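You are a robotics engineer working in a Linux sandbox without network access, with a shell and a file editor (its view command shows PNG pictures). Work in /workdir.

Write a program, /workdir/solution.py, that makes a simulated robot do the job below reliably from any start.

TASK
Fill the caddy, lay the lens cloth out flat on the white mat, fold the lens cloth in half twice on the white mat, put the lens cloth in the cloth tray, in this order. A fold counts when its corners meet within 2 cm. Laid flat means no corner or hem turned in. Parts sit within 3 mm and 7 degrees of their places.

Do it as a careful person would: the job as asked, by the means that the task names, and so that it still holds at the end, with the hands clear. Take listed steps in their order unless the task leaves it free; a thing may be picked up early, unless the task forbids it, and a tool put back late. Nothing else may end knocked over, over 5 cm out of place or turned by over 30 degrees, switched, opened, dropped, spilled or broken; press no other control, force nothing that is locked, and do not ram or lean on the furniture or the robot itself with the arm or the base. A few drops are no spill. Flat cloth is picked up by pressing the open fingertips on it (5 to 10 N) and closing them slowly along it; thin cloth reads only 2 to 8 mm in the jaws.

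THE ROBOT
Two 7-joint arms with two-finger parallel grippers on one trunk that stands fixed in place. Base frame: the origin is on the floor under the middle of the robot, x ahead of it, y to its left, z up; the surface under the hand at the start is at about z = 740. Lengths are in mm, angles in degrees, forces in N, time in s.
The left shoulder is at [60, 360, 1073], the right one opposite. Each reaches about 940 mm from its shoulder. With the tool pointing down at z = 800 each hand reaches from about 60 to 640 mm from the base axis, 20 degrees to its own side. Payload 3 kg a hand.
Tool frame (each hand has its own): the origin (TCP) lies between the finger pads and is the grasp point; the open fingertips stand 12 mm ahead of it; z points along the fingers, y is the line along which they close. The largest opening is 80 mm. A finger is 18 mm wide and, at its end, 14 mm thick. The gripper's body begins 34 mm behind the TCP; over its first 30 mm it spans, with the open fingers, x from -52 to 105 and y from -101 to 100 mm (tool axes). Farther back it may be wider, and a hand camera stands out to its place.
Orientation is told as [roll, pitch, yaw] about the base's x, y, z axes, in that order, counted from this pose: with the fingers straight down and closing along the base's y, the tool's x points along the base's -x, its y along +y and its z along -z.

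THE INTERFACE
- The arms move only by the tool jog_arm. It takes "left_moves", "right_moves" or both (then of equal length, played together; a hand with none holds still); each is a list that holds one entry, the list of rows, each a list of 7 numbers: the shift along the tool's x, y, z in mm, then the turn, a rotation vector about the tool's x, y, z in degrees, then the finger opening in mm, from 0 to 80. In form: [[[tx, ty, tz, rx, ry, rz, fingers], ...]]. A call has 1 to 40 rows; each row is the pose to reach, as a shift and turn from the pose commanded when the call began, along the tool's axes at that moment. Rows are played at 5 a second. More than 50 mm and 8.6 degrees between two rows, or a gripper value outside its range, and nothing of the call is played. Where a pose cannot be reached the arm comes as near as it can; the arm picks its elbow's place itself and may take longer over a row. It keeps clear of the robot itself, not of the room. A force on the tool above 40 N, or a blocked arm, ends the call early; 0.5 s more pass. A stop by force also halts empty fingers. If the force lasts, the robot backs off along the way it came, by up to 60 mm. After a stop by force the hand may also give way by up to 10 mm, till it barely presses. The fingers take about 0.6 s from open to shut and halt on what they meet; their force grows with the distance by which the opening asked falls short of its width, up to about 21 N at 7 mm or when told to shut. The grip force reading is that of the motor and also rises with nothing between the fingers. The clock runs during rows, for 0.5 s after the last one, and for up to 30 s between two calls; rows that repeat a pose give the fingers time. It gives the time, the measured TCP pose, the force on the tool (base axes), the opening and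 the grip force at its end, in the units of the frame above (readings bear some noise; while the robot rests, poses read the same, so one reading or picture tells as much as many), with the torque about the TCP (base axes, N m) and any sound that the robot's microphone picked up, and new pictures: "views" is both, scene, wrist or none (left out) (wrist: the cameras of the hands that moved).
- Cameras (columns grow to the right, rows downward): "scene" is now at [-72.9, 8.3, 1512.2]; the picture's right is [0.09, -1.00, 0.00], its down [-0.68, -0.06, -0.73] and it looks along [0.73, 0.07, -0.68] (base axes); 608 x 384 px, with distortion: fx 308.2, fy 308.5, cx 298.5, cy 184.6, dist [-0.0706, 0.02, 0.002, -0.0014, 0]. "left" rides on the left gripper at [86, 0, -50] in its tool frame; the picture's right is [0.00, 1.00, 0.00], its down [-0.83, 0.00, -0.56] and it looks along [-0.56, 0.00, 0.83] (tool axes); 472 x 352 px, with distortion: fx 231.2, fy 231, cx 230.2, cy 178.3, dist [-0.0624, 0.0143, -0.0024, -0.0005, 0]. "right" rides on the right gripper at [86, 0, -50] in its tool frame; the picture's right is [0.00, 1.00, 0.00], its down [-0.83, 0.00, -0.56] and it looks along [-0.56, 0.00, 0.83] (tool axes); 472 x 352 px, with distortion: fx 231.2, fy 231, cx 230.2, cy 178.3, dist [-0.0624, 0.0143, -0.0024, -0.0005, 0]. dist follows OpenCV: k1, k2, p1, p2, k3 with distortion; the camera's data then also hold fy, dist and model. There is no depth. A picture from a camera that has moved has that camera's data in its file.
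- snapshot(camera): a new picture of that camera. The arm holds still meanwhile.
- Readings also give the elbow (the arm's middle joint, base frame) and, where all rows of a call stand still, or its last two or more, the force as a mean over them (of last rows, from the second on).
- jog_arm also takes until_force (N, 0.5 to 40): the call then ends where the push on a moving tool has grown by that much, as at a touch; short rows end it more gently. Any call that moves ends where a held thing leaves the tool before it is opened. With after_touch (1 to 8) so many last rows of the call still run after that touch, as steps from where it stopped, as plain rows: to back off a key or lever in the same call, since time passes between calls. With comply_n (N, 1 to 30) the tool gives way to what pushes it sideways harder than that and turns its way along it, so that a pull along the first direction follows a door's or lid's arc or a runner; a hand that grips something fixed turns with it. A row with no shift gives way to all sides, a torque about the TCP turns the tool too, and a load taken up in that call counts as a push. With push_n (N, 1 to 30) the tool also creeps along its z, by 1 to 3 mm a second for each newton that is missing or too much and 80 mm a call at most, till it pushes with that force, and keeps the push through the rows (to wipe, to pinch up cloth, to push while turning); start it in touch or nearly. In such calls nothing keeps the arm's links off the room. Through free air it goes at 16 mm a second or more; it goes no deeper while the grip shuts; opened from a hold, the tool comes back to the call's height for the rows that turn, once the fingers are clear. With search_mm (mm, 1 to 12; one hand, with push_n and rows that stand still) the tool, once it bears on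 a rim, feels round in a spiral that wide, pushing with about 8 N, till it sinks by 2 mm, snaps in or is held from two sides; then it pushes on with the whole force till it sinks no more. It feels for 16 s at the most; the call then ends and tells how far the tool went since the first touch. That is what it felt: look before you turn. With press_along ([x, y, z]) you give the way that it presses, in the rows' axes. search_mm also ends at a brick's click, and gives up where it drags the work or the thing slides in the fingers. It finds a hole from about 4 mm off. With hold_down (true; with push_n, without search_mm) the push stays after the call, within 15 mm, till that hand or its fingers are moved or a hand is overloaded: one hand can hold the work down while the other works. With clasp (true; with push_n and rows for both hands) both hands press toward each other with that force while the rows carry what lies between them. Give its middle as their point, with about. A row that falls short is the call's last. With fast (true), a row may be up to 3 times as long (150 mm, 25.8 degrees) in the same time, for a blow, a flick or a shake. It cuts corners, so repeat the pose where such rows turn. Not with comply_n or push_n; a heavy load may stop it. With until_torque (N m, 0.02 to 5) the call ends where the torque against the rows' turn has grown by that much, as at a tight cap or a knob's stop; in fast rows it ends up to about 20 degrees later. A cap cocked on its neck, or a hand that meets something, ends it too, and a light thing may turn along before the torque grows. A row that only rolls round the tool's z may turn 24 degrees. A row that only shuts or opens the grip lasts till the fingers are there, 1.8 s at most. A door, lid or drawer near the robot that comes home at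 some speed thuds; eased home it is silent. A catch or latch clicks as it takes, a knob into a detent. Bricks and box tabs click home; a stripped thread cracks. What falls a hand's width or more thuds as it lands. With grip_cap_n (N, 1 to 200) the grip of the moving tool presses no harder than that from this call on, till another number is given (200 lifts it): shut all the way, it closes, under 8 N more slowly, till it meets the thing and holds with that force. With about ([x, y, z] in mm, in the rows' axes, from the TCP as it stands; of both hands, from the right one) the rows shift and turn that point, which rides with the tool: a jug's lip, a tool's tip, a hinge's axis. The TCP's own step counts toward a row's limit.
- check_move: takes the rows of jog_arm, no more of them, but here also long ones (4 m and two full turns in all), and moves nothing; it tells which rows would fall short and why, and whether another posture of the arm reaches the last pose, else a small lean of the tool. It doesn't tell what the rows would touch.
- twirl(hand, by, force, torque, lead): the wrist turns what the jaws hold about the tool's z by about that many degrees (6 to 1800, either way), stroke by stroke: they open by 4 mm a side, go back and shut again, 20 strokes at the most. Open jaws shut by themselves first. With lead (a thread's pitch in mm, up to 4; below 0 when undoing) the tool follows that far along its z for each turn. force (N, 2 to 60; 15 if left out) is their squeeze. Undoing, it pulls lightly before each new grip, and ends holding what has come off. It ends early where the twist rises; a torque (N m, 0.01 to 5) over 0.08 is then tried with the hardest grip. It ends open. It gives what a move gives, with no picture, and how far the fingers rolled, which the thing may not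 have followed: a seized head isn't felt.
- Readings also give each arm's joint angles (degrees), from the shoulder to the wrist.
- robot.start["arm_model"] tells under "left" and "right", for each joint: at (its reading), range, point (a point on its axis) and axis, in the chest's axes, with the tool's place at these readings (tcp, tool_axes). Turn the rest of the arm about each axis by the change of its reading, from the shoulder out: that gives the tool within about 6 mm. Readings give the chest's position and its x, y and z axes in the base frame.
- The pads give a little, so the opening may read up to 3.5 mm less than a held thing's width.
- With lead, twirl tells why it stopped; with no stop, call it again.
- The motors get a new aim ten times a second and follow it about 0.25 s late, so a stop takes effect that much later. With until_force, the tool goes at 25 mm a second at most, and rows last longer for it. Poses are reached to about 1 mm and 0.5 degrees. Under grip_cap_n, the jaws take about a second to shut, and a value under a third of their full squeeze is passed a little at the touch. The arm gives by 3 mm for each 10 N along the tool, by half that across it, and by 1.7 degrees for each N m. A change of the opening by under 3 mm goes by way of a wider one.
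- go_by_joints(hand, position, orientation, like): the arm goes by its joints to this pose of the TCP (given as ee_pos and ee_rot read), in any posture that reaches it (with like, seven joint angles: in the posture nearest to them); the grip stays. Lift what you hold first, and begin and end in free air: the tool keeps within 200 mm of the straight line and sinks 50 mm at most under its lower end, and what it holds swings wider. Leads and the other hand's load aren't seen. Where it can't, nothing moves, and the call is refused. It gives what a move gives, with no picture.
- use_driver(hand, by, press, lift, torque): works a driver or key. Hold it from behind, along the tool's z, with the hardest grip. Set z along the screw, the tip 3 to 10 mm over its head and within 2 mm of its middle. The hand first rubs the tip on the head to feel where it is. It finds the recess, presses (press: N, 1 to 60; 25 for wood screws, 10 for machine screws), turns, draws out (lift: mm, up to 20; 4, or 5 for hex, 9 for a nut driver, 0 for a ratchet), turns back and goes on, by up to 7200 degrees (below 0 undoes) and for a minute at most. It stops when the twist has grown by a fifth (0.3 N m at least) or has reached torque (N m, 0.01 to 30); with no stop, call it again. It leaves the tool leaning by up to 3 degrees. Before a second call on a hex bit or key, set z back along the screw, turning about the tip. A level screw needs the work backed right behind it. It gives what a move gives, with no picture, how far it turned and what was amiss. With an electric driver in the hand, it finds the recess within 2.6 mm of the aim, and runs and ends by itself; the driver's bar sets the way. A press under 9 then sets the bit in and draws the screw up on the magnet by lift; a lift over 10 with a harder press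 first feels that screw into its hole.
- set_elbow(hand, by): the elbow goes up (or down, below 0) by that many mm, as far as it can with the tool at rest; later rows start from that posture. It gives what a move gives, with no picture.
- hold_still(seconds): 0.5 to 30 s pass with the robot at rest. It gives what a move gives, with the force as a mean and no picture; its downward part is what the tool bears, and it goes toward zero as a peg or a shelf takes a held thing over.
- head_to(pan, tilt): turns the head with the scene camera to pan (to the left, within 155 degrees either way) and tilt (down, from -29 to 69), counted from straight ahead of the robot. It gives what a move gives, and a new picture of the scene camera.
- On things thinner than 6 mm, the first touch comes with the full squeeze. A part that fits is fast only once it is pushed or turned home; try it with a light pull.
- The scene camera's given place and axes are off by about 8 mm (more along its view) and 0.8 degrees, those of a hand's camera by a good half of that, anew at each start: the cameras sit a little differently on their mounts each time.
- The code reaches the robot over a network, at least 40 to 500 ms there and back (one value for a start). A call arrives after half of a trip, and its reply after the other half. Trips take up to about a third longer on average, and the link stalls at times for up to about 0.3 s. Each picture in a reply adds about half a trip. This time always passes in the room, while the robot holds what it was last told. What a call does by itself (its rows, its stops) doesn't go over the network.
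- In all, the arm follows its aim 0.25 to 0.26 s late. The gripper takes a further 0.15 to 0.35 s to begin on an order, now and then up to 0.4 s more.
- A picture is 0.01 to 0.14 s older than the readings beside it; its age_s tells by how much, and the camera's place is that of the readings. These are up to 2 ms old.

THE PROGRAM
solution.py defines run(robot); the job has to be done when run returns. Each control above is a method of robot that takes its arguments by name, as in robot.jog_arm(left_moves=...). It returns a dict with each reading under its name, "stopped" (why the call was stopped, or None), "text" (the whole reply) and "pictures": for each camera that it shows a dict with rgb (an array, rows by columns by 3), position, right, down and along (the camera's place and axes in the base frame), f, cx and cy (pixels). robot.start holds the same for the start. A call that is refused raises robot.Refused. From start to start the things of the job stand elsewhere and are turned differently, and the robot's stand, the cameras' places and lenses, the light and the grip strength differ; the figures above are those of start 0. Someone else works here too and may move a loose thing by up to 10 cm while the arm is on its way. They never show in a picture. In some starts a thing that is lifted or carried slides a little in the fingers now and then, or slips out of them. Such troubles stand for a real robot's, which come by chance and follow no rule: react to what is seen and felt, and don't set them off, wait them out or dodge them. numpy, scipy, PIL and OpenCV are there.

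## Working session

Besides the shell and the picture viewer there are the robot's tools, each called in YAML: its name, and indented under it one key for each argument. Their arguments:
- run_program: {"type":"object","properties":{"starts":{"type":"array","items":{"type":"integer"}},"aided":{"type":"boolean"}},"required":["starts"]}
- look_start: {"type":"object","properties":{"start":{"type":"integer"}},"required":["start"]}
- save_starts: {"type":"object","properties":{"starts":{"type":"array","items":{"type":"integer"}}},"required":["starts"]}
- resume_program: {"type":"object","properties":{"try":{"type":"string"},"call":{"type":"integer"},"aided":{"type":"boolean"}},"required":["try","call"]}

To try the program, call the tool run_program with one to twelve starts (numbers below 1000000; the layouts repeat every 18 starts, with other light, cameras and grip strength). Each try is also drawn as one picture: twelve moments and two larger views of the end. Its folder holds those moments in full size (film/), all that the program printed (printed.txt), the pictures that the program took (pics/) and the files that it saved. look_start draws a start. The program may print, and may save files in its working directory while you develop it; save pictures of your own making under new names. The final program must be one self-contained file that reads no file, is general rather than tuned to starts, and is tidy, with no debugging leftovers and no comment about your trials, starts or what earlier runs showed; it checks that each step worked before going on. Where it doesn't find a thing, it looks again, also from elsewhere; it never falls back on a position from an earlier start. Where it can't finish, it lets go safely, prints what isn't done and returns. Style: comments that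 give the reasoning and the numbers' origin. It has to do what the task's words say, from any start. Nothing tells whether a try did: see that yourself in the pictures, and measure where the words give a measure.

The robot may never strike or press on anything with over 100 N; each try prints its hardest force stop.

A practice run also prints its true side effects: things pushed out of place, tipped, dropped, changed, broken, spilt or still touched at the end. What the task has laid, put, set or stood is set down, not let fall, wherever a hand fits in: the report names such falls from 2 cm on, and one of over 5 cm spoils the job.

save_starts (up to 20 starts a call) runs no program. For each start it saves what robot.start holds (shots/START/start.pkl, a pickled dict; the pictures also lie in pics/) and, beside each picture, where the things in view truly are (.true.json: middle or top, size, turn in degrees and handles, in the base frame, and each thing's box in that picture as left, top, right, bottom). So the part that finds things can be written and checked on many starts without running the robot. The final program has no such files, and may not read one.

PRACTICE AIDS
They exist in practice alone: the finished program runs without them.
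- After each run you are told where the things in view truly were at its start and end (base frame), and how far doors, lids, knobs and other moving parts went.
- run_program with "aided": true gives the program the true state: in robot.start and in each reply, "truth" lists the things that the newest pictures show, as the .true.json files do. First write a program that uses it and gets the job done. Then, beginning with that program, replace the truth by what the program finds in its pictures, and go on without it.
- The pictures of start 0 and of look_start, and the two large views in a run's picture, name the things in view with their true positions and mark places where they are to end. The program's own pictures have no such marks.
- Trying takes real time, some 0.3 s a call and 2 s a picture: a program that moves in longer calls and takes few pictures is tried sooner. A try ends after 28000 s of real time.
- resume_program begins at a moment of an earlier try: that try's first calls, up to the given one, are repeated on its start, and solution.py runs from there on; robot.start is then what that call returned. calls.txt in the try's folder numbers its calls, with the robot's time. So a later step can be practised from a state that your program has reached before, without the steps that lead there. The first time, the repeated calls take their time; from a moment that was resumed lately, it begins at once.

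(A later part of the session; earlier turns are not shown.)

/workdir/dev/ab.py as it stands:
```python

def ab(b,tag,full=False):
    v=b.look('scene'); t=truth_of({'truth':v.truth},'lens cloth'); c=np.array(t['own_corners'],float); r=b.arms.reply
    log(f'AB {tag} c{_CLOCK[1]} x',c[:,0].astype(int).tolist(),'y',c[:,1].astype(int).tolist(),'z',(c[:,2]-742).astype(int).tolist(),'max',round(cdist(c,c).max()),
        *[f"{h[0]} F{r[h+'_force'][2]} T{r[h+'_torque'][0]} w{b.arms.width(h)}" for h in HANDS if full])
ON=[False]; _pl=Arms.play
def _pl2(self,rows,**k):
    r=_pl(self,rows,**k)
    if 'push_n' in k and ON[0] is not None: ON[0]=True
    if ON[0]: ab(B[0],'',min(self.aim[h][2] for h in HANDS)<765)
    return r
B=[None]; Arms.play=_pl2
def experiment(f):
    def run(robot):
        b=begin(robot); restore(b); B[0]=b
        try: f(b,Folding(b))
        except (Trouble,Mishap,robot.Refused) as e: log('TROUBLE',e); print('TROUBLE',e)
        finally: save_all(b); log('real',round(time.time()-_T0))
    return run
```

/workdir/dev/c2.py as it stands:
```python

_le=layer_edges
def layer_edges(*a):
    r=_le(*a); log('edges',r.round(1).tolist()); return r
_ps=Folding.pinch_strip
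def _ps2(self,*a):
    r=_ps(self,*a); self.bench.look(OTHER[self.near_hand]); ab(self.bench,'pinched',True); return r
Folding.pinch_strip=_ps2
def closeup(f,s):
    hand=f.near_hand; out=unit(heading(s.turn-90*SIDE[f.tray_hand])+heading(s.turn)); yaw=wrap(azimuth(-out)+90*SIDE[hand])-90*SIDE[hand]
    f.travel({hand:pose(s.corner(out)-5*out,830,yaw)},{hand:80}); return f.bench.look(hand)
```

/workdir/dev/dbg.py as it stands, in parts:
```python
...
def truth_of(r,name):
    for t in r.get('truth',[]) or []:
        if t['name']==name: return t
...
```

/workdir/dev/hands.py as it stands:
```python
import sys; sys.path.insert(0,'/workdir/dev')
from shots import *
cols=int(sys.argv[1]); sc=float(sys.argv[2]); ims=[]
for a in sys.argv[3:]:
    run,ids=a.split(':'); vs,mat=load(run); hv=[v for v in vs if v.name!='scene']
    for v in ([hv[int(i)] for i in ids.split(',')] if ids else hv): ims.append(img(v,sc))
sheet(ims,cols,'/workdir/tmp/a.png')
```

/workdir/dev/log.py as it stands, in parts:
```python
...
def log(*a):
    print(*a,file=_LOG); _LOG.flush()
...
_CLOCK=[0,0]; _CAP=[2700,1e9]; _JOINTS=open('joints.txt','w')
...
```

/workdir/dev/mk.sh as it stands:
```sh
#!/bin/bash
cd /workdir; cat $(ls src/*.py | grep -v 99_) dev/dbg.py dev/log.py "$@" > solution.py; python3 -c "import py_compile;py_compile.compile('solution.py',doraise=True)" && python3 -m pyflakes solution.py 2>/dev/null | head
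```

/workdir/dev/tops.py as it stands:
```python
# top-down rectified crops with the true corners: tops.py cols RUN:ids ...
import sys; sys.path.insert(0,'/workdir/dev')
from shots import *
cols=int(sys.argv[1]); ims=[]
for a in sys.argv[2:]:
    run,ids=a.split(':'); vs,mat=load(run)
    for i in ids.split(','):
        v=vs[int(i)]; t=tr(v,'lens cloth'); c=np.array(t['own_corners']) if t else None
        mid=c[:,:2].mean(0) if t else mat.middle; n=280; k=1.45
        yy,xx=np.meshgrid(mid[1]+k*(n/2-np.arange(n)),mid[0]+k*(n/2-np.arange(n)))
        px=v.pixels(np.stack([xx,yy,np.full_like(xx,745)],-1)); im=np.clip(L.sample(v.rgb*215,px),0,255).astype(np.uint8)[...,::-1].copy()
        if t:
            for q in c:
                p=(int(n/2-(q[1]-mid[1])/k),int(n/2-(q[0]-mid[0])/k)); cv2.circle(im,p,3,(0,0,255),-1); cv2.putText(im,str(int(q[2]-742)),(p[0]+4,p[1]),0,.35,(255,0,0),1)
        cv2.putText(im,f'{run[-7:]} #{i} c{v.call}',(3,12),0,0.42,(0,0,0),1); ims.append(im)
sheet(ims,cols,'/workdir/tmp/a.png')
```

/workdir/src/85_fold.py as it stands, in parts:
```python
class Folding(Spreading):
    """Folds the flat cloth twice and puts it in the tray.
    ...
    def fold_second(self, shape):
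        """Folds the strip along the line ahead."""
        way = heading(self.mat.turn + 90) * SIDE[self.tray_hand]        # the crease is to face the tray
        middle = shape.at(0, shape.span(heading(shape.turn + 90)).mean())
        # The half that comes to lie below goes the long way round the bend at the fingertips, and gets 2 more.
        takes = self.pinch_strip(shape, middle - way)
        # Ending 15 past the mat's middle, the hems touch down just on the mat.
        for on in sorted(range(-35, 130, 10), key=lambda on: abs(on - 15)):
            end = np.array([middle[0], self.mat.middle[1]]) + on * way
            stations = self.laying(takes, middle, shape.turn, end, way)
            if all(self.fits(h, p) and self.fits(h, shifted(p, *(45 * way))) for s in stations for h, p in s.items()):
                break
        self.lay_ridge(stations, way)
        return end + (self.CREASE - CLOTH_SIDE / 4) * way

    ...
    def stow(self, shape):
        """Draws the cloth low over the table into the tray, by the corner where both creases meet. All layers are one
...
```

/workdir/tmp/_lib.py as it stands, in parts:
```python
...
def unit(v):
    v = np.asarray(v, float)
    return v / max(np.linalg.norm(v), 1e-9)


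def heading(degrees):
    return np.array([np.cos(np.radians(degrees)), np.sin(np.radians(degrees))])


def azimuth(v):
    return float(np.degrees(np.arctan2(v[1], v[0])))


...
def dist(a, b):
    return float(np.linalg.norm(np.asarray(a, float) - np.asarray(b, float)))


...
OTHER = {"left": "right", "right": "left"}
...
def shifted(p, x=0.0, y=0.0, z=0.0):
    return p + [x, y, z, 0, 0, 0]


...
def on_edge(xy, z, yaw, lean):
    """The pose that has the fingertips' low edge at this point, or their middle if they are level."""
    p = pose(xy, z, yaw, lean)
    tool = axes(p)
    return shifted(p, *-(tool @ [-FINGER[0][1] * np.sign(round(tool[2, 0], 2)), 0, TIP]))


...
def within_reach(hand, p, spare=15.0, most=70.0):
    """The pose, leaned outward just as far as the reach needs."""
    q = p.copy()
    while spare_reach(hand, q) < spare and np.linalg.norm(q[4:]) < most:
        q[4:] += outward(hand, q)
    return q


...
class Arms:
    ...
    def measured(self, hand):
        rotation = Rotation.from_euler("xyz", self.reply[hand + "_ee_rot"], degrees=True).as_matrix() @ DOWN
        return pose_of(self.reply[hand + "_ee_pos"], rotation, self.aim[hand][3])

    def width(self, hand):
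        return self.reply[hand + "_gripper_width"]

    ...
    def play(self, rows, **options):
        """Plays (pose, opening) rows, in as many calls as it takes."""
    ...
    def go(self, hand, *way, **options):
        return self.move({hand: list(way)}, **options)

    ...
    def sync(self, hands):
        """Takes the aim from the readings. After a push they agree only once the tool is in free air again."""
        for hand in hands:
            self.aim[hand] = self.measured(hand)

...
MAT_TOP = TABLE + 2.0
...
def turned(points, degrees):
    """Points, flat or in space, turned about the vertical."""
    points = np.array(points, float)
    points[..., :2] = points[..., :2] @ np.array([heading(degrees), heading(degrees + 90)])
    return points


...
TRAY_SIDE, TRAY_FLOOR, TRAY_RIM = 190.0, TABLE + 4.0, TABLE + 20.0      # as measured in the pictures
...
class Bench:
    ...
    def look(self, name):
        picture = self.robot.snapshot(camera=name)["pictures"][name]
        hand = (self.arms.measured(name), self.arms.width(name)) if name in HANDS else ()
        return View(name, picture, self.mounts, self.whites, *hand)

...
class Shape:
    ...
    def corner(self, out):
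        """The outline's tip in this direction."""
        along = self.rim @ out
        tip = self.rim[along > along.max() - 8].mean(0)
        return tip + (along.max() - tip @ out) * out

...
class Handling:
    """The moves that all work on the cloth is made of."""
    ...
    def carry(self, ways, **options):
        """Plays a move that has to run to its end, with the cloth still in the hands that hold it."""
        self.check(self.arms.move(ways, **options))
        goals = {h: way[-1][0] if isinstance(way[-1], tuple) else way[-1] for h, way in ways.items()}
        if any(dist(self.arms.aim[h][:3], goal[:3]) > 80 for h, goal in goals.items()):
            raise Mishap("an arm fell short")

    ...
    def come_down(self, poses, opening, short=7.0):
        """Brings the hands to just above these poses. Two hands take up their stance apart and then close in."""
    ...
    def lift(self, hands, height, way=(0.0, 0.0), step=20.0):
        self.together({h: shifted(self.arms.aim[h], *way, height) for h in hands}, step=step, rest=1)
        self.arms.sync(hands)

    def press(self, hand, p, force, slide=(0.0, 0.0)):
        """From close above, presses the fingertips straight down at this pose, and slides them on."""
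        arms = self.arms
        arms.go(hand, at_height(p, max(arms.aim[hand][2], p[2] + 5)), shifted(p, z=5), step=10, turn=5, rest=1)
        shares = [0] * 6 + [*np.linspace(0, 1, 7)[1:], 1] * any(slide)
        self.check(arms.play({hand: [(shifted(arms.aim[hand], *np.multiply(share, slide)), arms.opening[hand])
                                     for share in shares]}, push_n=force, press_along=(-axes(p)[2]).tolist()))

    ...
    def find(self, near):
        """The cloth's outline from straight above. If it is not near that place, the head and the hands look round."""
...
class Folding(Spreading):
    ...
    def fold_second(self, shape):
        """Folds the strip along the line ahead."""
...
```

View /workdir/tmp/a.png

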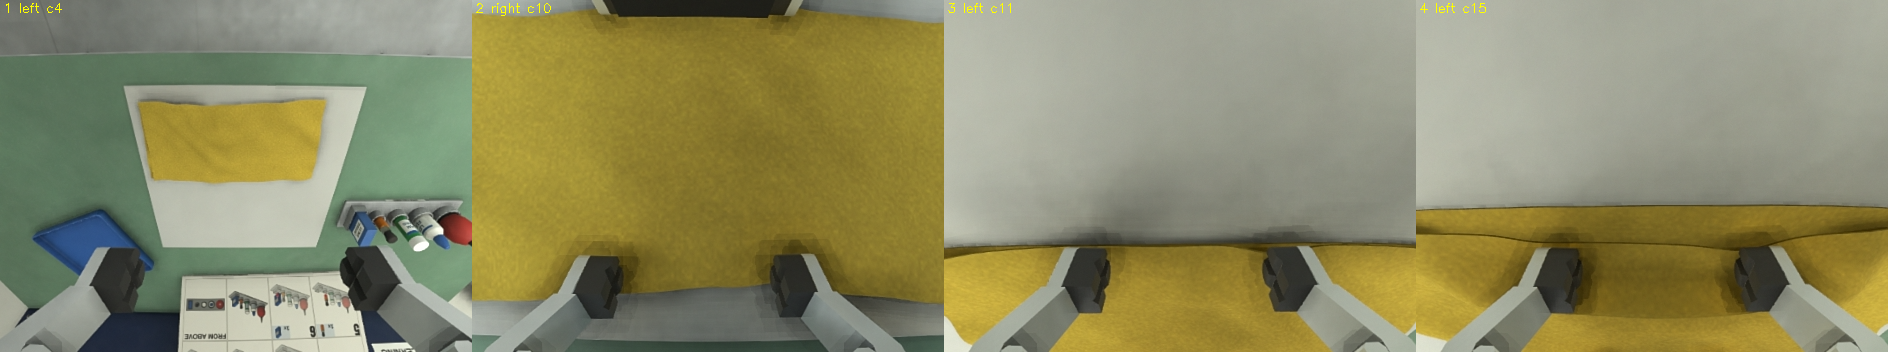

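```bash
cd /workdir; python3 dev/hands.py 4 1.0 091_start2:7,8,9,10,11,12,14,15
```

```text
(no output)
```

View /workdir/tmp/a.png

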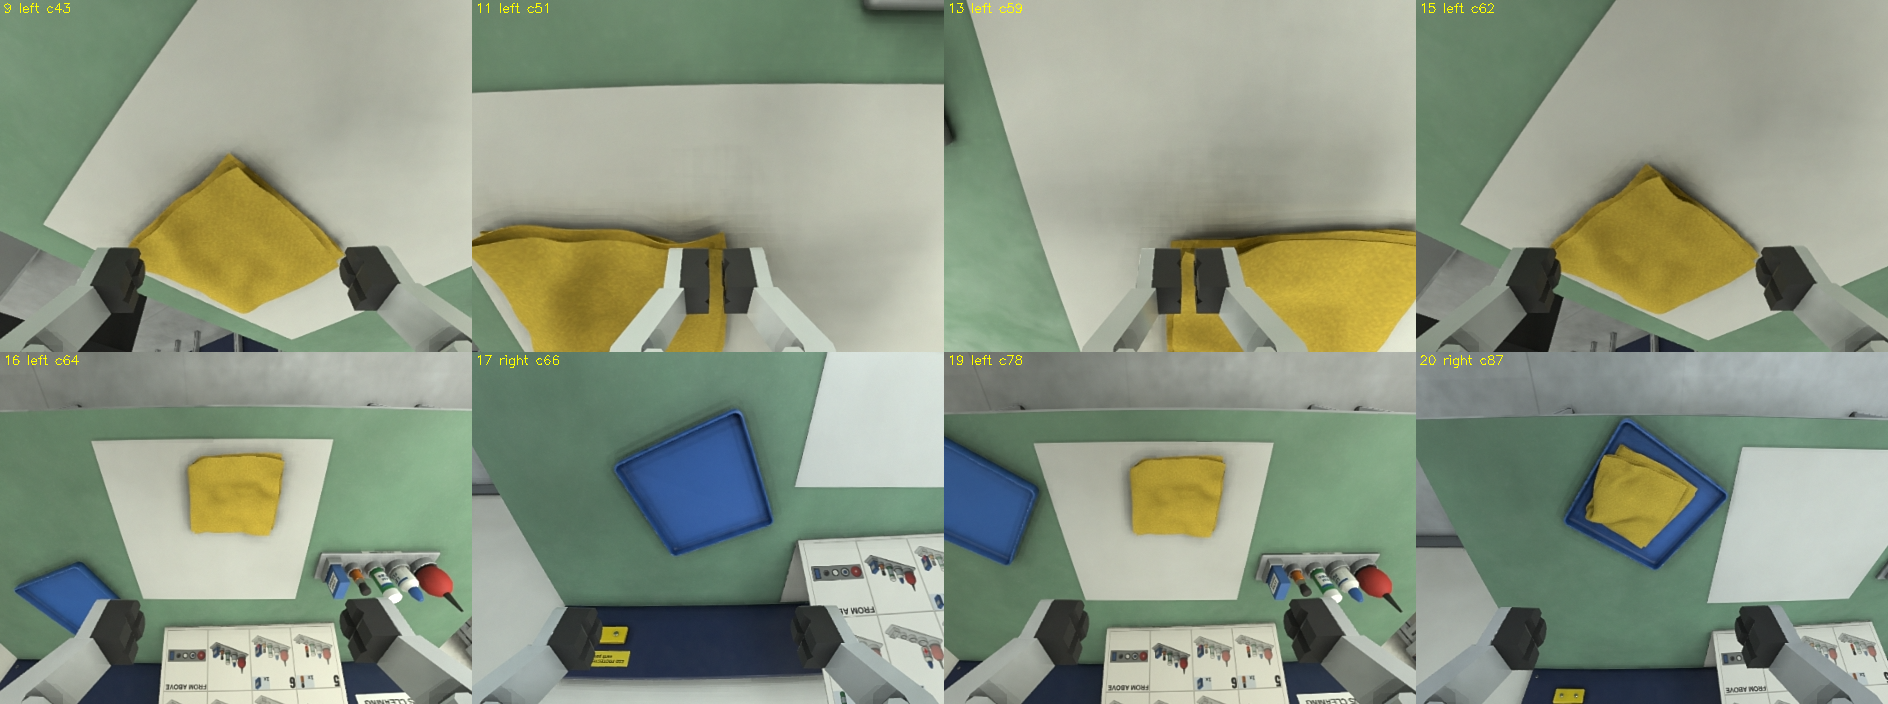

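```bash
cd /workdir; for f in $(grep -l '> stow' runs/0[6-9]*/log.txt); do echo == $f; grep -E 'SEE|> stow|FOUR' $f | grep -A2 -B1 '> stow' | cut -c1-200 | sed 's/shot [0-9]* //; s/hems.*TRUE//'; done | tail -70; cat dev/zoom.py; python3 dev/tops.py 3 091_start2:8,19,20
```

```text
== runs/067_start16/log.txt
[458s c18] SEE a0.264 at [671, 138] t0 [152, 158] blunt 36  [[747, 216], [736, 193], [727, 196], [721, 211]] sides [26, 25, 9, 16] max 28 top 764 open 0.29
  > stow c18
[487s c30] SEE a0.263 at [671, 138] t0 [152, 158] blunt 38  [[747, 216], [736, 193], [727, 196], [721, 211]] sides [26, 25, 9, 16] max 28 top 764 open 0.29
  > stow c30
== runs/068_start16/log.txt
[452s c4] SEE a0.257 at [651, 77] t0 [148, 148] blunt 28  [[714, 142], [710, 133], [723, 140], [724, 147]] sides [11, 9, 14, 7] max 20 top 765 open 0.28
  > stow c4
== runs/069_start16/log.txt
[452s c4] SEE a0.256 at [651, 77] t0 [148, 148] blunt 28  [[714, 142], [710, 133], [723, 140], [724, 147]] sides [11, 9, 14, 7] max 20 top 765 open 0.28
  > stow c4
[481s c17] SEE a0.257 at [652, 77] t0 [150, 148] blunt 28  [[714, 142], [710, 133], [723, 140], [724, 147]] sides [11, 9, 14, 7] max 20 top 765 open 0.28
  > stow c17
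[521s c33] SEE a0.254 at [661, -218] t-29 [154, 142] blunt 21  [[632, -129], [638, -129], [637, -127], [632, -122]] sides [7, 6, 3, 7] max 9 top 770 open 0.27
[547s c44] SEE a0.255 at [855, -214] t0 [152, 142] blunt 20  [[786, -152], [791, -149], [790, -147], [783, -145]] sides [7, 5, 3, 7] max 9 top 770 open 0.26
== runs/079_start2/log.txt
[674s c287] SEE a0.249 at [653, 121] t5 [148, 153] blunt 43  [[717, 200], [718, 176], [705, 189], [703, 201]] sides [14, 24, 20, 13] max 29 top 769 open 0.27
  > stow c287
[708s c301] SEE a0.249 at [653, 121] t4 [149, 153] blunt 44  [[717, 200], [718, 176], [705, 189], [703, 201]] sides [14, 24, 20, 13] max 29 top 769 open 0.27
  > stow c301
[738s c310] SEE a0.237 at [666, -218] t-43 [150, 147] blunt 35  [[656, -118], [673, -125], [661, -135], [644, -130]] sides [17, 18, 16, 17] max 30 top 780 open 0.26
== runs/079_start9/log.txt
[774s c346] SEE a0.242 at [658, 211] t4 [144, 152] blunt 39  [[725, 287], [723, 270], [716, 279], [713, 291]] sides [12, 17, 12, 13] max 23 top 773 open 0.26
  > stow c346
== runs/080_start10/log.txt
[548s c241] SEE a0.238 at [648, 129] t6 [146, 142] blunt 28  [[672, 198], [704, 182], [702, 205], [716, 197]] sides [44, 35, 23, 16] max 44 top 770 open 0.26
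  > stow c241
[580s c255] SEE a0.237 at [648, 129] t6 [146, 142] blunt 28  [[672, 198], [704, 182], [702, 205], [716, 197]] sides [44, 35, 23, 16] max 44 top 770 open 0.26
[621s c264] SEE a0.260 at [674, -220] t-37 [150, 169] blunt 37  [[658, -137], [661, -150], [639, -136], [686, -120]] sides [32, 21, 26, 50] max 51 top 775 open 0.28
== runs/080_start12/log.txt
[781s c348] SEE a0.248 at [652, 129] t0 [142, 152] blunt 28  [[716, 204], [701, 179], [713, 173], [704, 199]] sides [21, 29, 15, 27] max 34 top 772 open 0.26
  > stow c348
[812s c362] SEE a0.248 at [651, 129] t0 [140, 152] blunt 28  [[716, 204], [701, 179], [713, 173], [704, 199]] sides [21, 29, 15, 27] max 34 top 772 open 0.26
[850s c371] SEE a0.251 at [664, -218] t-42 [157, 150] blunt 35  [[650, -115], [655, -131], [668, -142], [646, -138]] sides [23, 16, 17, 23] max 33 top 785 open 0.26
== runs/080_start13/log.txt
[573s c245] SEE a0.250 at [652, 238] t3 [142, 156] blunt 25  [[705, 318], [720, 288], [720, 285], [693, 314]] sides [12, 33, 3, 39] max 40 top 761 open 0.28
  > stow c245
[602s c259] SEE a0.250 at [653, 236] t5 [140, 156] blunt 24  [[705, 318], [720, 288], [720, 285], [693, 314]] sides [12, 33, 3, 39] max 40 top 761 open 0.28
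[636s c268] SEE a0.252 at [666, -68] t-31 [157, 140] blunt 21  [[631, 26], [662, 13], [664, 13], [633, 27]] sides [2, 33, 2, 34] max 36 top 775 open 0.27
== runs/080_start4/log.txt
[503s c198] SEE a0.234 at [652, 225] t9 [141, 148] blunt 33  [[708, 309], [709, 294], [709, 290], [703, 306]] sides [6, 15, 9, 18] max 21 top 767 open 0.26
  > stow c198
== runs/091_start2/log.txt
[749s c64] SEE a0.243 at [658, 132] t-2 [143, 145] blunt 29  [[719, 197], [721, 185], [725, 192], [721, 199]] sides [2, 12, 15, 15] max 15 top 764 open 0.26
  > stow c64
[783s c78] SEE a0.243 at [658, 132] t-3 [145, 144] blunt 29  [[719, 197], [721, 185], [725, 192], [721, 199]] sides [2, 12, 15, 15] max 15 top 764 open 0.26
[820s c87] SEE a0.235 at [652, -225] t-34 [145, 149] blunt 27  [[632, -127], [643, -130], [627, -145], [621, -143]] sides [19, 11, 22, 7] max 26 top 779 open 0.26
# zoom.py cols halfwidth RUN:id@x,y ...  top-down zoom round a place
import sys; sys.path.insert(0,'/workdir/dev')
from shots import *
cols=int(sys.argv[1]); half=float(sys.argv[2]); ims=[]; cache={}
for a in sys.argv[3:]:
    run,rest=a.split(':'); i,xy=rest.split('@'); mid=np.array(xy.split(','),float)
    if run not in cache: cache[run]=load(run)
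    vs,mat=cache[run]; v=vs[int(i)]; t=tr(v,'lens cloth'); n=300; k=2*half/n
    yy,xx=np.meshgrid(mid[1]+k*(n/2-np.arange(n)),mid[0]+k*(n/2-np.arange(n)))
    px=v.pixels(np.stack([xx,yy,np.full_like(xx,745)],-1)); im=np.clip((L.sample(v.rgb*215,px)-60)*1.5,0,255).astype(np.uint8)[...,::-1].copy()
    if t:
        for q in np.array(t['own_corners']):
            p=(int(n/2-(q[1]-mid[1])/k),int(n/2-(q[0]-mid[0])/k)); cv2.circle(im,p,2,(0,0,255),-1); cv2.putText(im,str(int(q[2]-742)),(p[0]+4,p[1]),0,.35,(255,0,0),1)
    cv2.putText(im,f'{run[-7:]} #{i} c{v.call}',(3,12),0,0.42,(0,0,0),1); ims.append(im)
sheet(ims,cols,'/workdir/tmp/a.png')
```

View /workdir/tmp/a.png

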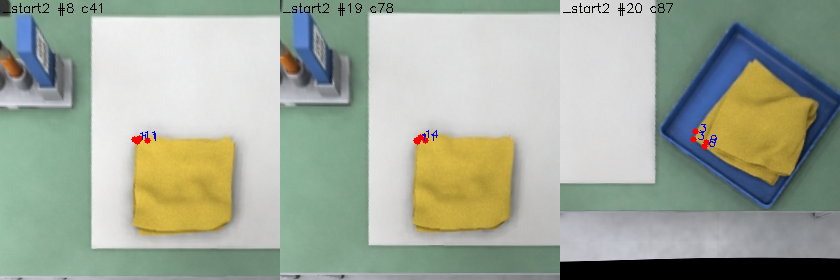

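```bash
cd /workdir; cat > dev/c4.py <<'E'

@experiment
def run(b,f):
    ON[0]=None; s=f.find(f.place-[60,0]); near=f.fold_second(s); s=f.find(near); ab(b,'folded')
    hand='left'; arms=b.arms; facing=s.turn+45; grip=s.corner(heading(facing))-27*heading(facing)
    take=on_edge(grip,MAT_TOP,facing-180,(0,0))
    f.come_down({hand:take},80,short=5); b.look(hand)
    f.press(hand,take,3); ab(b,'pressed',True)
    for w0,w1 in ((80,40),(40,20),(20,0)):
        for _ in range(3):
            if arms.play({hand:[(arms.aim[hand],w) for w in [*range(w0-4,w1,-4),w1,w1,w1] if w<=max(arms.width(hand),0)+1]}): break
        b.look(hand); ab(b,f'at {w1}',True)
    arms.go(hand,shifted(arms.aim[hand],z=6),rest=1); arms.sync([hand])
    xy,axle=grip,grip-100*heading(facing)
    for leg,(az,n,z1) in enumerate(((35,3,MAT_TOP+20),(-10,4,TRAY_RIM+25),(-45,4,TRAY_RIM+25),(-60,4,MAT_TOP+4))):
        way=[]; z0=arms.aim[hand][2]-12
        for i in range(n):
            xy=xy+12*heading(az); axle=xy-100*unit(xy-axle)
            way.append(within_reach(hand,on_edge(xy,z0+(z1-z0)*(i+1)/n,azimuth(xy-axle)-180,(0,0)),6))
        arms.go(hand,*way,step=20,turn=6,rest=1); b.look(hand); ab(b,f'leg {leg}',True)
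    arms.play({hand: [(arms.aim[hand], w) for w in (8, 16, 24, 32, 40, 50,50)]}); b.look(hand); ab(b,'open',True)
    f.lift([hand],80); b.look(hand); s=f.find(xy-60*heading(0)); ab(b,'done')
E
dev/mk.sh dev/cl.py dev/rs.py dev/ab.py dev/c2.py dev/c4.py
```

```text
(no output)
```

resume_program:
  try: "079_start2"
  call: 270
  aided: true

```text
start 2: the program ran to its end; ended at 747 s after 76 calls; force stops 0; side effects: none; picture: runs/092_start2/film.png
truly, at the start (base frame, mm): air blower middle [714.0, 406.0, 794.0], turned 121.0 degrees; fluid bottle middle [716.0, 522.0, 782.0], turned -25.0 degrees; swab tube middle [568.0, 359.0, 780.0], turned -107.0 degrees; dust brush middle [699.0, 295.0, 773.0], turned 11.0 degrees; tissue pack middle [689.0, 217.0, 772.0], turned 107.0 degrees; lens cloth middle [609.0, -196.0, 764.0], its own corners [[689.0, -186.0, 741.0], [662.0, -259.0, 741.0], [588.0, -286.0, 749.0], [614.0, -101.0, 741.0]], 22% lying open; white mat top [740.0, 100.0, 742.0], turned -90.0 degrees; clean tray top [918.0, -220.0, 744.0], turned -67.0 degrees; caddy middle [810.0, 415.0, 752.0], turned -90.0 degrees
truly, at the end (base frame, mm): air blower middle [810.0, 508.0, 802.0], turned 121.0 degrees; fluid bottle middle [809.0, 453.0, 790.0], turned 20.0 degrees; swab tube middle [809.0, 406.0, 788.0], turned -107.0 degrees; dust brush middle [808.0, 364.0, 781.0], turned 12.0 degrees; tissue pack middle [808.0, 321.0, 778.0], turned -180.0 degrees; lens cloth middle [760.0, 140.0, 756.0], its own corners [[860.0, 103.0, 749.0], [722.0, 190.0, 743.0], [848.0, 109.0, 774.0], [846.0, 90.0, 743.0]], 23% lying open; white mat top [740.0, 100.0, 742.0], turned -90.0 degrees; clean tray top [918.0, -220.0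, 744.0], turned -67.0 degrees; caddy middle [809.0, 416.0, 752.0], turned -90.0 degrees
```

```bash
cd /workdir; grep -E 'AB|real|!!|edges|TROUB|MISH|SEE' runs/092_start2/log.txt | cut -c1-220; python3 dev/hands.py 4 1.0 092_start2:-12,-11,-10,-9,-8,-7,-6,-5,-4,-3,-2,-1
```

```text
[622s c4] SEE shot 1 a0.469 at [661, 81] t1 [144, 279] blunt 14 hems 3  TRUE [[719, -56], [723, -51], [722, 219], [722, 216]] sides [272, 6, 270, 3] max 275 top 752 open 0.5
edges [[2.0, 0.5], [2.0, 0.5]]
edges [[0.5, 0.5], [0.5, 0.5]]
edges [[0.0, 0.5], [-21.0, -18.0]]
AB pinched c27 x [730, 723, 710, 725] y [-33, -31, 203, 200] z [6, 7, 3, 1] max 237 l F0.4 T-0.04 w2.7 r F0.4 T-0.01 w2.0
[691s c36] SEE shot 7 a0.245 at [662, 132] t0 [138, 150] blunt 22 hems 0  TRUE [[726, 200], [714, 191], [712, 196], [724, 205]] sides [5, 15, 9, 17] max 17 top 776 open 0.27
AB folded c37 x [726, 714, 712, 724] y [200, 191, 196, 205] z [1, 1, 9, 1] max 17
AB pressed c44 x [726, 714, 713, 724] y [199, 191, 196, 205] z [1, 1, 8, 1] max 17 l F3.4 T-0.1 w79.7 r F-0.7 T0.01 w80.1
AB at 40 c47 x [722, 715, 707, 719] y [201, 189, 183, 191] z [5, 1, 40, 30] max 42 l F4.2 T-0.08 w38.6 r F0.0 T0.0 w80.1
AB at 20 c50 x [716, 715, 705, 716] y [204, 190, 182, 188] z [11, 0, 45, 34] max 47 l F4.3 T-0.1 w18.5 r F-0.6 T0.02 w80.1
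AB at 0 c53 x [721, 714, 706, 721] y [201, 191, 183, 191] z [15, 0, 48, 31] max 49 l F4.3 T-0.04 w2.8 r F-0.6 T0.0 w80.1
AB leg 0 c57 x [751, 717, 737, 751] y [220, 191, 200, 210] z [32, 1, 65, 49] max 68 l F-0.2 T-0.01 w2.8 r F0.6 T0.0 w80.1
AB leg 1 c60 x [804, 721, 783, 800] y [205, 190, 189, 195] z [55, 1, 88, 71] max 107 l F-0.9 T-0.04 w2.8 r F-0.6 T0.03 w80.1
AB leg 2 c63 x [840, 722, 814, 832] y [162, 189, 156, 154] z [55, 1, 89, 71] max 135 l F-0.4 T-0.02 w2.8 r F0.4 T0.01 w80.1
AB leg 3 c66 x [861, 722, 833, 850] y [112, 190, 114, 107] z [21, 1, 50, 34] max 161 l F2.5 T0.03 w2.8 r F0.0 T-0.03 w80.1
AB open c69 x [861, 722, 847, 851] y [105, 190, 108, 93] z [9, 1, 33, 9] max 163 l F0.2 T0.03 w49.8 r F-0.2 T-0.03 w80.1
[747s c75] SEE shot 28 a0.213 at [771, 142] t10 [177, 131] blunt 54 hems 0  TRUE [[860, 103], [722, 190], [848, 109], [846, 90]] sides [20, 163, 152, 36] max 163 top 788 open 0.23
AB done c76 x [860, 722, 848, 846] y [103, 190, 109, 90] z [7, 1, 32, 1] max 163
real 379
```

View /workdir/tmp/a.png

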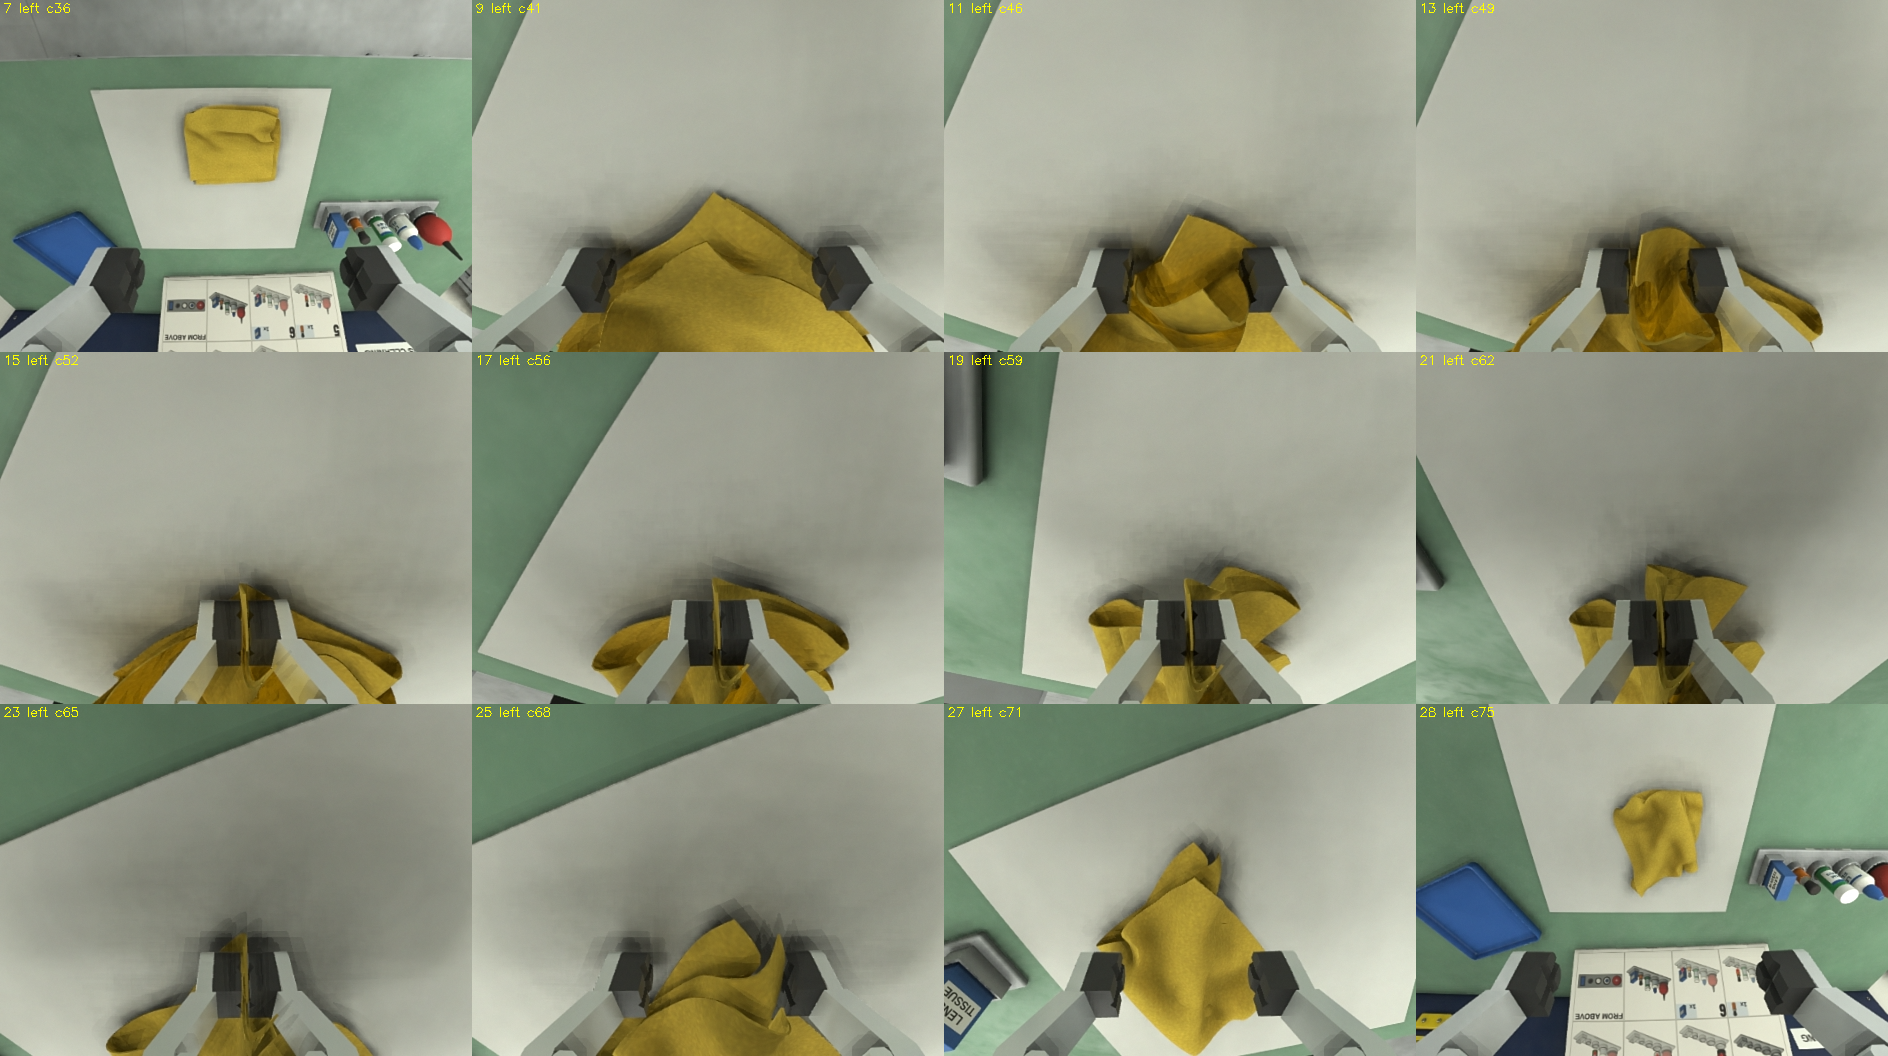

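```bash
cd /workdir; sed -i 's/takes = self.pinch_strip(shape, middle - way)/takes = self.pinch_strip(shape, middle - 3.5 * way)/; s/and gets 2 more\./and gets 7 more./' src/85_fold.py
cat > dev/tw.py <<'E'

def rel(b,tag,hand,facing=None):
    v=b.look('scene'); t=truth_of({'truth':v.truth},'lens cloth')
    if not t: return log('REL none',tag)
    c=np.array(t['own_corners'],float); g=b.arms.measured(hand)[:2] if facing is None else facing; m=c.mean(0)
    l=turned(c[:,:2]-m[:2],-azimuth(m[:2]-g))
    log(f'REL {tag} c{_CLOCK[1]} dist {dist(m[:2],g):.0f} az {azimuth(g-m[:2]):.0f} out',l[:,0].round().astype(int).tolist(),'side',l[:,1].round().astype(int).tolist(),'z',(c[:,2]-742).astype(int).tolist(),'max',round(cdist(c,c).max()),'top',t['top_z'],'w',b.arms.width(hand))
_tow=Folding.towing; _TOW=[None]
def _tow2(self,*a):
    w=_tow(self,*a); b=self.bench; h=self.tray_hand; rel(b,'gripped',h); n=len(w); cuts=[0,2,n//4,n//2,3*n//4,n-3]
    for i,j in zip(cuts,cuts[1:]):
        self.carry({h:w[i:j]},step=20,turn=6); rel(b,f'{j}/{n}',h)
        if _TOW[0]: b.look(OTHER[h])
    return w[n-3:]
Folding.towing=_tow2
_st=Folding.stow
def _st2(self,s):
    r=_st(self,s); rel(self.bench,'released',self.tray_hand); return r
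Folding.stow=_st2
_cd=Handling.come_down
def _cd2(self,poses,opening,**k):
    _cd(self,poses,opening,**k)
    if opening==76: rel(self.bench,'before',self.tray_hand); self.bench.look(self.tray_hand)
Handling.come_down=_cd2
E
cat > dev/c5.py <<'E'

@experiment
def run(b,f):
    ON[0]=None; s=f.find(f.place-[60,0]); near=f.fold_second(s); s=f.find(near); ab(b,'folded')
    near=f.stow(s); b.look(f.tray_hand); s=f.find(near); ab(b,'stowed')
E
dev/mk.sh dev/cl.py dev/rs.py dev/ab.py dev/c2.py dev/tw.py dev/c5.py
```

```text
(no output)
```

resume_program:
  try: "079_start2"
  call: 270
  aided: true

```text
start 2: the program ran to its end; ended at 807 s after 84 calls; force stops 0; side effects: none; picture: runs/093_start2/film.png
truly, at the start (base frame, mm): air blower middle [714.0, 406.0, 794.0], turned 121.0 degrees; fluid bottle middle [716.0, 522.0, 782.0], turned -25.0 degrees; swab tube middle [568.0, 359.0, 780.0], turned -107.0 degrees; dust brush middle [699.0, 295.0, 773.0], turned 11.0 degrees; tissue pack middle [689.0, 217.0, 772.0], turned 107.0 degrees; lens cloth middle [609.0, -196.0, 764.0], its own corners [[689.0, -186.0, 741.0], [662.0, -259.0, 741.0], [588.0, -286.0, 749.0], [614.0, -101.0, 741.0]], 22% lying open; white mat top [740.0, 100.0, 742.0], turned -90.0 degrees; clean tray top [918.0, -220.0, 744.0], turned -67.0 degrees; caddy middle [810.0, 415.0, 752.0], turned -90.0 degrees
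truly, at the end (base frame, mm): air blower middle [810.0, 508.0, 802.0], turned 121.0 degrees; fluid bottle middle [809.0, 453.0, 790.0], turned 20.0 degrees; swab tube middle [809.0, 406.0, 788.0], turned -107.0 degrees; dust brush middle [808.0, 364.0, 781.0], turned 12.0 degrees; tissue pack middle [808.0, 321.0, 778.0], turned -180.0 degrees; lens cloth middle [671.0, -210.0, 750.0], its own corners [[666.0, -115.0, 745.0], [674.0, -117.0, 745.0], [653.0, -137.0, 753.0], [659.0, -120.0, 748.0]], 26% lying open; white mat top [740.0, 100.0, 742.0], turned -90.0 degrees; clean tray top [661.0, -211.0, 744.0], turned -126.0 degrees; cloth tray middle [661.0, -211.0, 750.0], turned -126.0 degrees
```

```bash
cd /workdir; grep -E 'AB|REL|real|!!|edges|TROUB|MISH|SEE' runs/093_start2/log.txt | cut -c1-220; grep -vE '^  (grip|update)' runs/080_start3/log.txt | tail -32 | cut -c1-200
```

```text
[622s c4] SEE shot 1 a0.467 at [661, 81] t1 [144, 279] blunt 16 hems 3  TRUE [[719, -56], [723, -51], [722, 219], [722, 216]] sides [272, 6, 270, 3] max 275 top 752 open 0.5
edges [[2.5, 0.5], [2.5, 0.5]]
edges [[2.5, 2.5], [2.5, 2.5]]
edges [[1.5, 1.5], [-17.5, -15.0]]
edges [[1.5, 2.0], [-20.5, -17.5]]
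AB pinched c35 x [731, 721, 712, 723] y [-29, -28, 202, 196] z [7, 7, 2, 1] max 232 l F-0.5 T0.04 w2.9 r F0.9 T0.01 w5.2
[722s c44] SEE shot 8 a0.230 at [655, 125] t7 [140, 142] blunt 30 hems 0  TRUE [[716, 198], [715, 191], [694, 198], [711, 202]] sides [6, 7, 23, 18] max 24 top 774 open 0.25
AB folded c45 x [716, 715, 694, 711] y [198, 191, 198, 202] z [1, 1, 9, 3] max 24
[756s c59] SEE shot 12 a0.230 at [655, 126] t7 [142, 142] blunt 31 hems 0  TRUE [[716, 198], [715, 191], [694, 198], [711, 202]] sides [6, 7, 23, 18] max 24 top 774 open 0.25
REL before c63 dist 157 az -127 out [5, -1, -8, 5] side [-5, -9, 12, 1] z [1, 1, 9, 3] max 24 top 774.0 w 75.8
REL gripped c66 dist 156 az -126 out [6, 0, -10, 4] side [-5, -11, 12, 3] z [1, 1, 8, 2] max 26 top 786.0 w 9.0
REL 2/26 c68 dist 157 az -121 out [7, 2, -13, 4] side [-4, -11, 12, 3] z [1, 1, 7, 2] max 28 top 798.0 w 9.0
REL 6/26 c70 dist 156 az -110 out [7, 3, -13, 4] side [-4, -11, 11, 3] z [1, 1, 6, 2] max 27 top 802.0 w 9.1
REL 13/26 c72 dist 148 az -99 out [8, 3, -14, 4] side [-4, -11, 12, 3] z [1, 1, 6, 2] max 29 top 818.0 w 9.1
REL 19/26 c74 dist 151 az -90 out [7, 2, -13, 3] side [-4, -11, 11, 5] z [1, 1, 11, 2] max 29 top 818.0 w 9.1
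REL 23/26 c76 dist 150 az -90 out [6, 3, -12, 2] side [-4, -13, 12, 4] z [29, 26, 21, 27] max 29 top 803.0 w 9.1
REL released c80 dist 161 az -87 out [7, 5, -14, 2] side [-3, -11, 11, 4] z [3, 3, 11, 6] max 30 top 779.0 w 40.1
[806s c83] SEE shot 23 a0.239 at [676, -214] t-40 [148, 145] blunt 33 hems 0  TRUE [[666, -115], [674, -117], [653, -137], [659, -120]] sides [9, 8, 30, 18] max 30 top 779 open 0.26
AB stowed c84 x [666, 674, 653, 659] y [-115, -117, -137, -120] z [3, 3, 11, 6] max 30
real 497
[125s c70] refit(tissue pack, left) -> 1.84
[125s c70] plan(4) -> ([573.6, 432.3, 792.0, 60.3, 0.0, 0.0], 36)
[130s c73] refit(tissue pack, left, 6) -> 2.08
[133s c76] approach(tissue pack, <function Filling.transfer.<locals>.<lambda> at 0x7fc551acbc) -> True
[133s c77] route(tissue pack, [573.4, 432.6, 792.0, 60.3, 0.0, 0.0], [808.5, 420.4, 800.0, 0.0, 0.0, 0.0]) -> ([573.4, 432.6, 833.6, 60.3, 0.0, 0.0], [808.5, 420.4, 833.6, 0.0, 0.0, 0.0], [808.5, 420.
false slip tissue pack (24.66, 1.66)
  insert 4 True ((0.14, [807.2, 516.2], [0.7, -0.7], 4.87))
  confirm shot 31 4 False (0.95, 0.71)
  leaning 1.63 [795.0, 420.0, 784.2] [-46.0, 1.2, 33.6] true ([795.0, 420.0, 783.0], 54)
[153s c88] search(4) -> None
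[153s c88] plan(4) -> ([777.2, 420.4, 797.2, -177.5, 53.8, -1.4], 36)
[164s c91] plan(4) -> ([777.2, 420.4, 797.2, -177.5, 53.8, -1.4], 36)
[173s c98] approach(tissue pack, <function Filling.transfer.<locals>.<lambda> at 0x7fc53c25a5) -> False
  leaning 1.61 [794.5, 419.6, 785.0] [-46.0, 1.5, 33.6] true ([795.0, 420.0, 783.0], 54)
[183s c102] search(4) -> None
[183s c102] plan(4) -> ([776.8, 420.2, 798.0, -176.7, 53.8, -1.7], 36)
[193s c105] plan(4) -> ([776.8, 420.2, 798.0, -176.7, 53.8, -1.7], 36)
[202s c112] approach(tissue pack, <function Filling.transfer.<locals>.<lambda> at 0x7fc53c25a5) -> False
  leaning 1.25 [792.8, 422.4, 789.1] [-43.5, 6.3, 36.3] true ([795.0, 420.0, 783.0], 54)
  seek tissue pack [40] 1.46 [793.2, 420.1, 770.0] [0.0, 0.0, 1.0] true ([795.0, 420.0, 783.0], 54)
  seek tissue pack [41, 42] 0.00 0.0 0.0 true ([795.0, 420.0, 783.0], 54)
  seek tissue pack [43] 1.41 [833.0, 405.5, 762.0] [-1.0, 0.2, 0.0] true ([795.0, 420.0, 783.0], 54)
  seek tissue pack [44, 45] 0.00 0.0 0.0 true ([795.0, 420.0, 783.0], 54)
  seek tissue pack [46] 1.44 [805.0, 421.0, 785.6] [1.0, 0.0, 0.0] true ([795.0, 420.0, 783.0], 54)
  seek tissue pack [47, 48] 0.00 0.0 0.0 true ([795.0, 420.0, 783.0], 54)
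  seek tissue pack [49] 1.29 [802.2, 400.6, 772.6] [-0.1, -1.0, -0.0] true ([795.0, 420.0, 783.0], 54)
  seek tissue pack [50, 51] 0.00 0.0 0.0 true ([795.0, 420.0, 783.0], 54)
  seek tissue pack [52] 1.39 [799.2, 412.7, 770.0] [0.0, 0.0, 1.0] true ([795.0, 420.0, 783.0], 54)
  seek tissue pack [53, 54] 0.00 0.0 0.0 true ([795.0, 420.0, 783.0], 54)
  seek tissue pack [55] 0.00 0.0 0.0 true ([795.0, 420.0, 783.0], 54)
TROUBLE the tissue pack was not found
real 406
```

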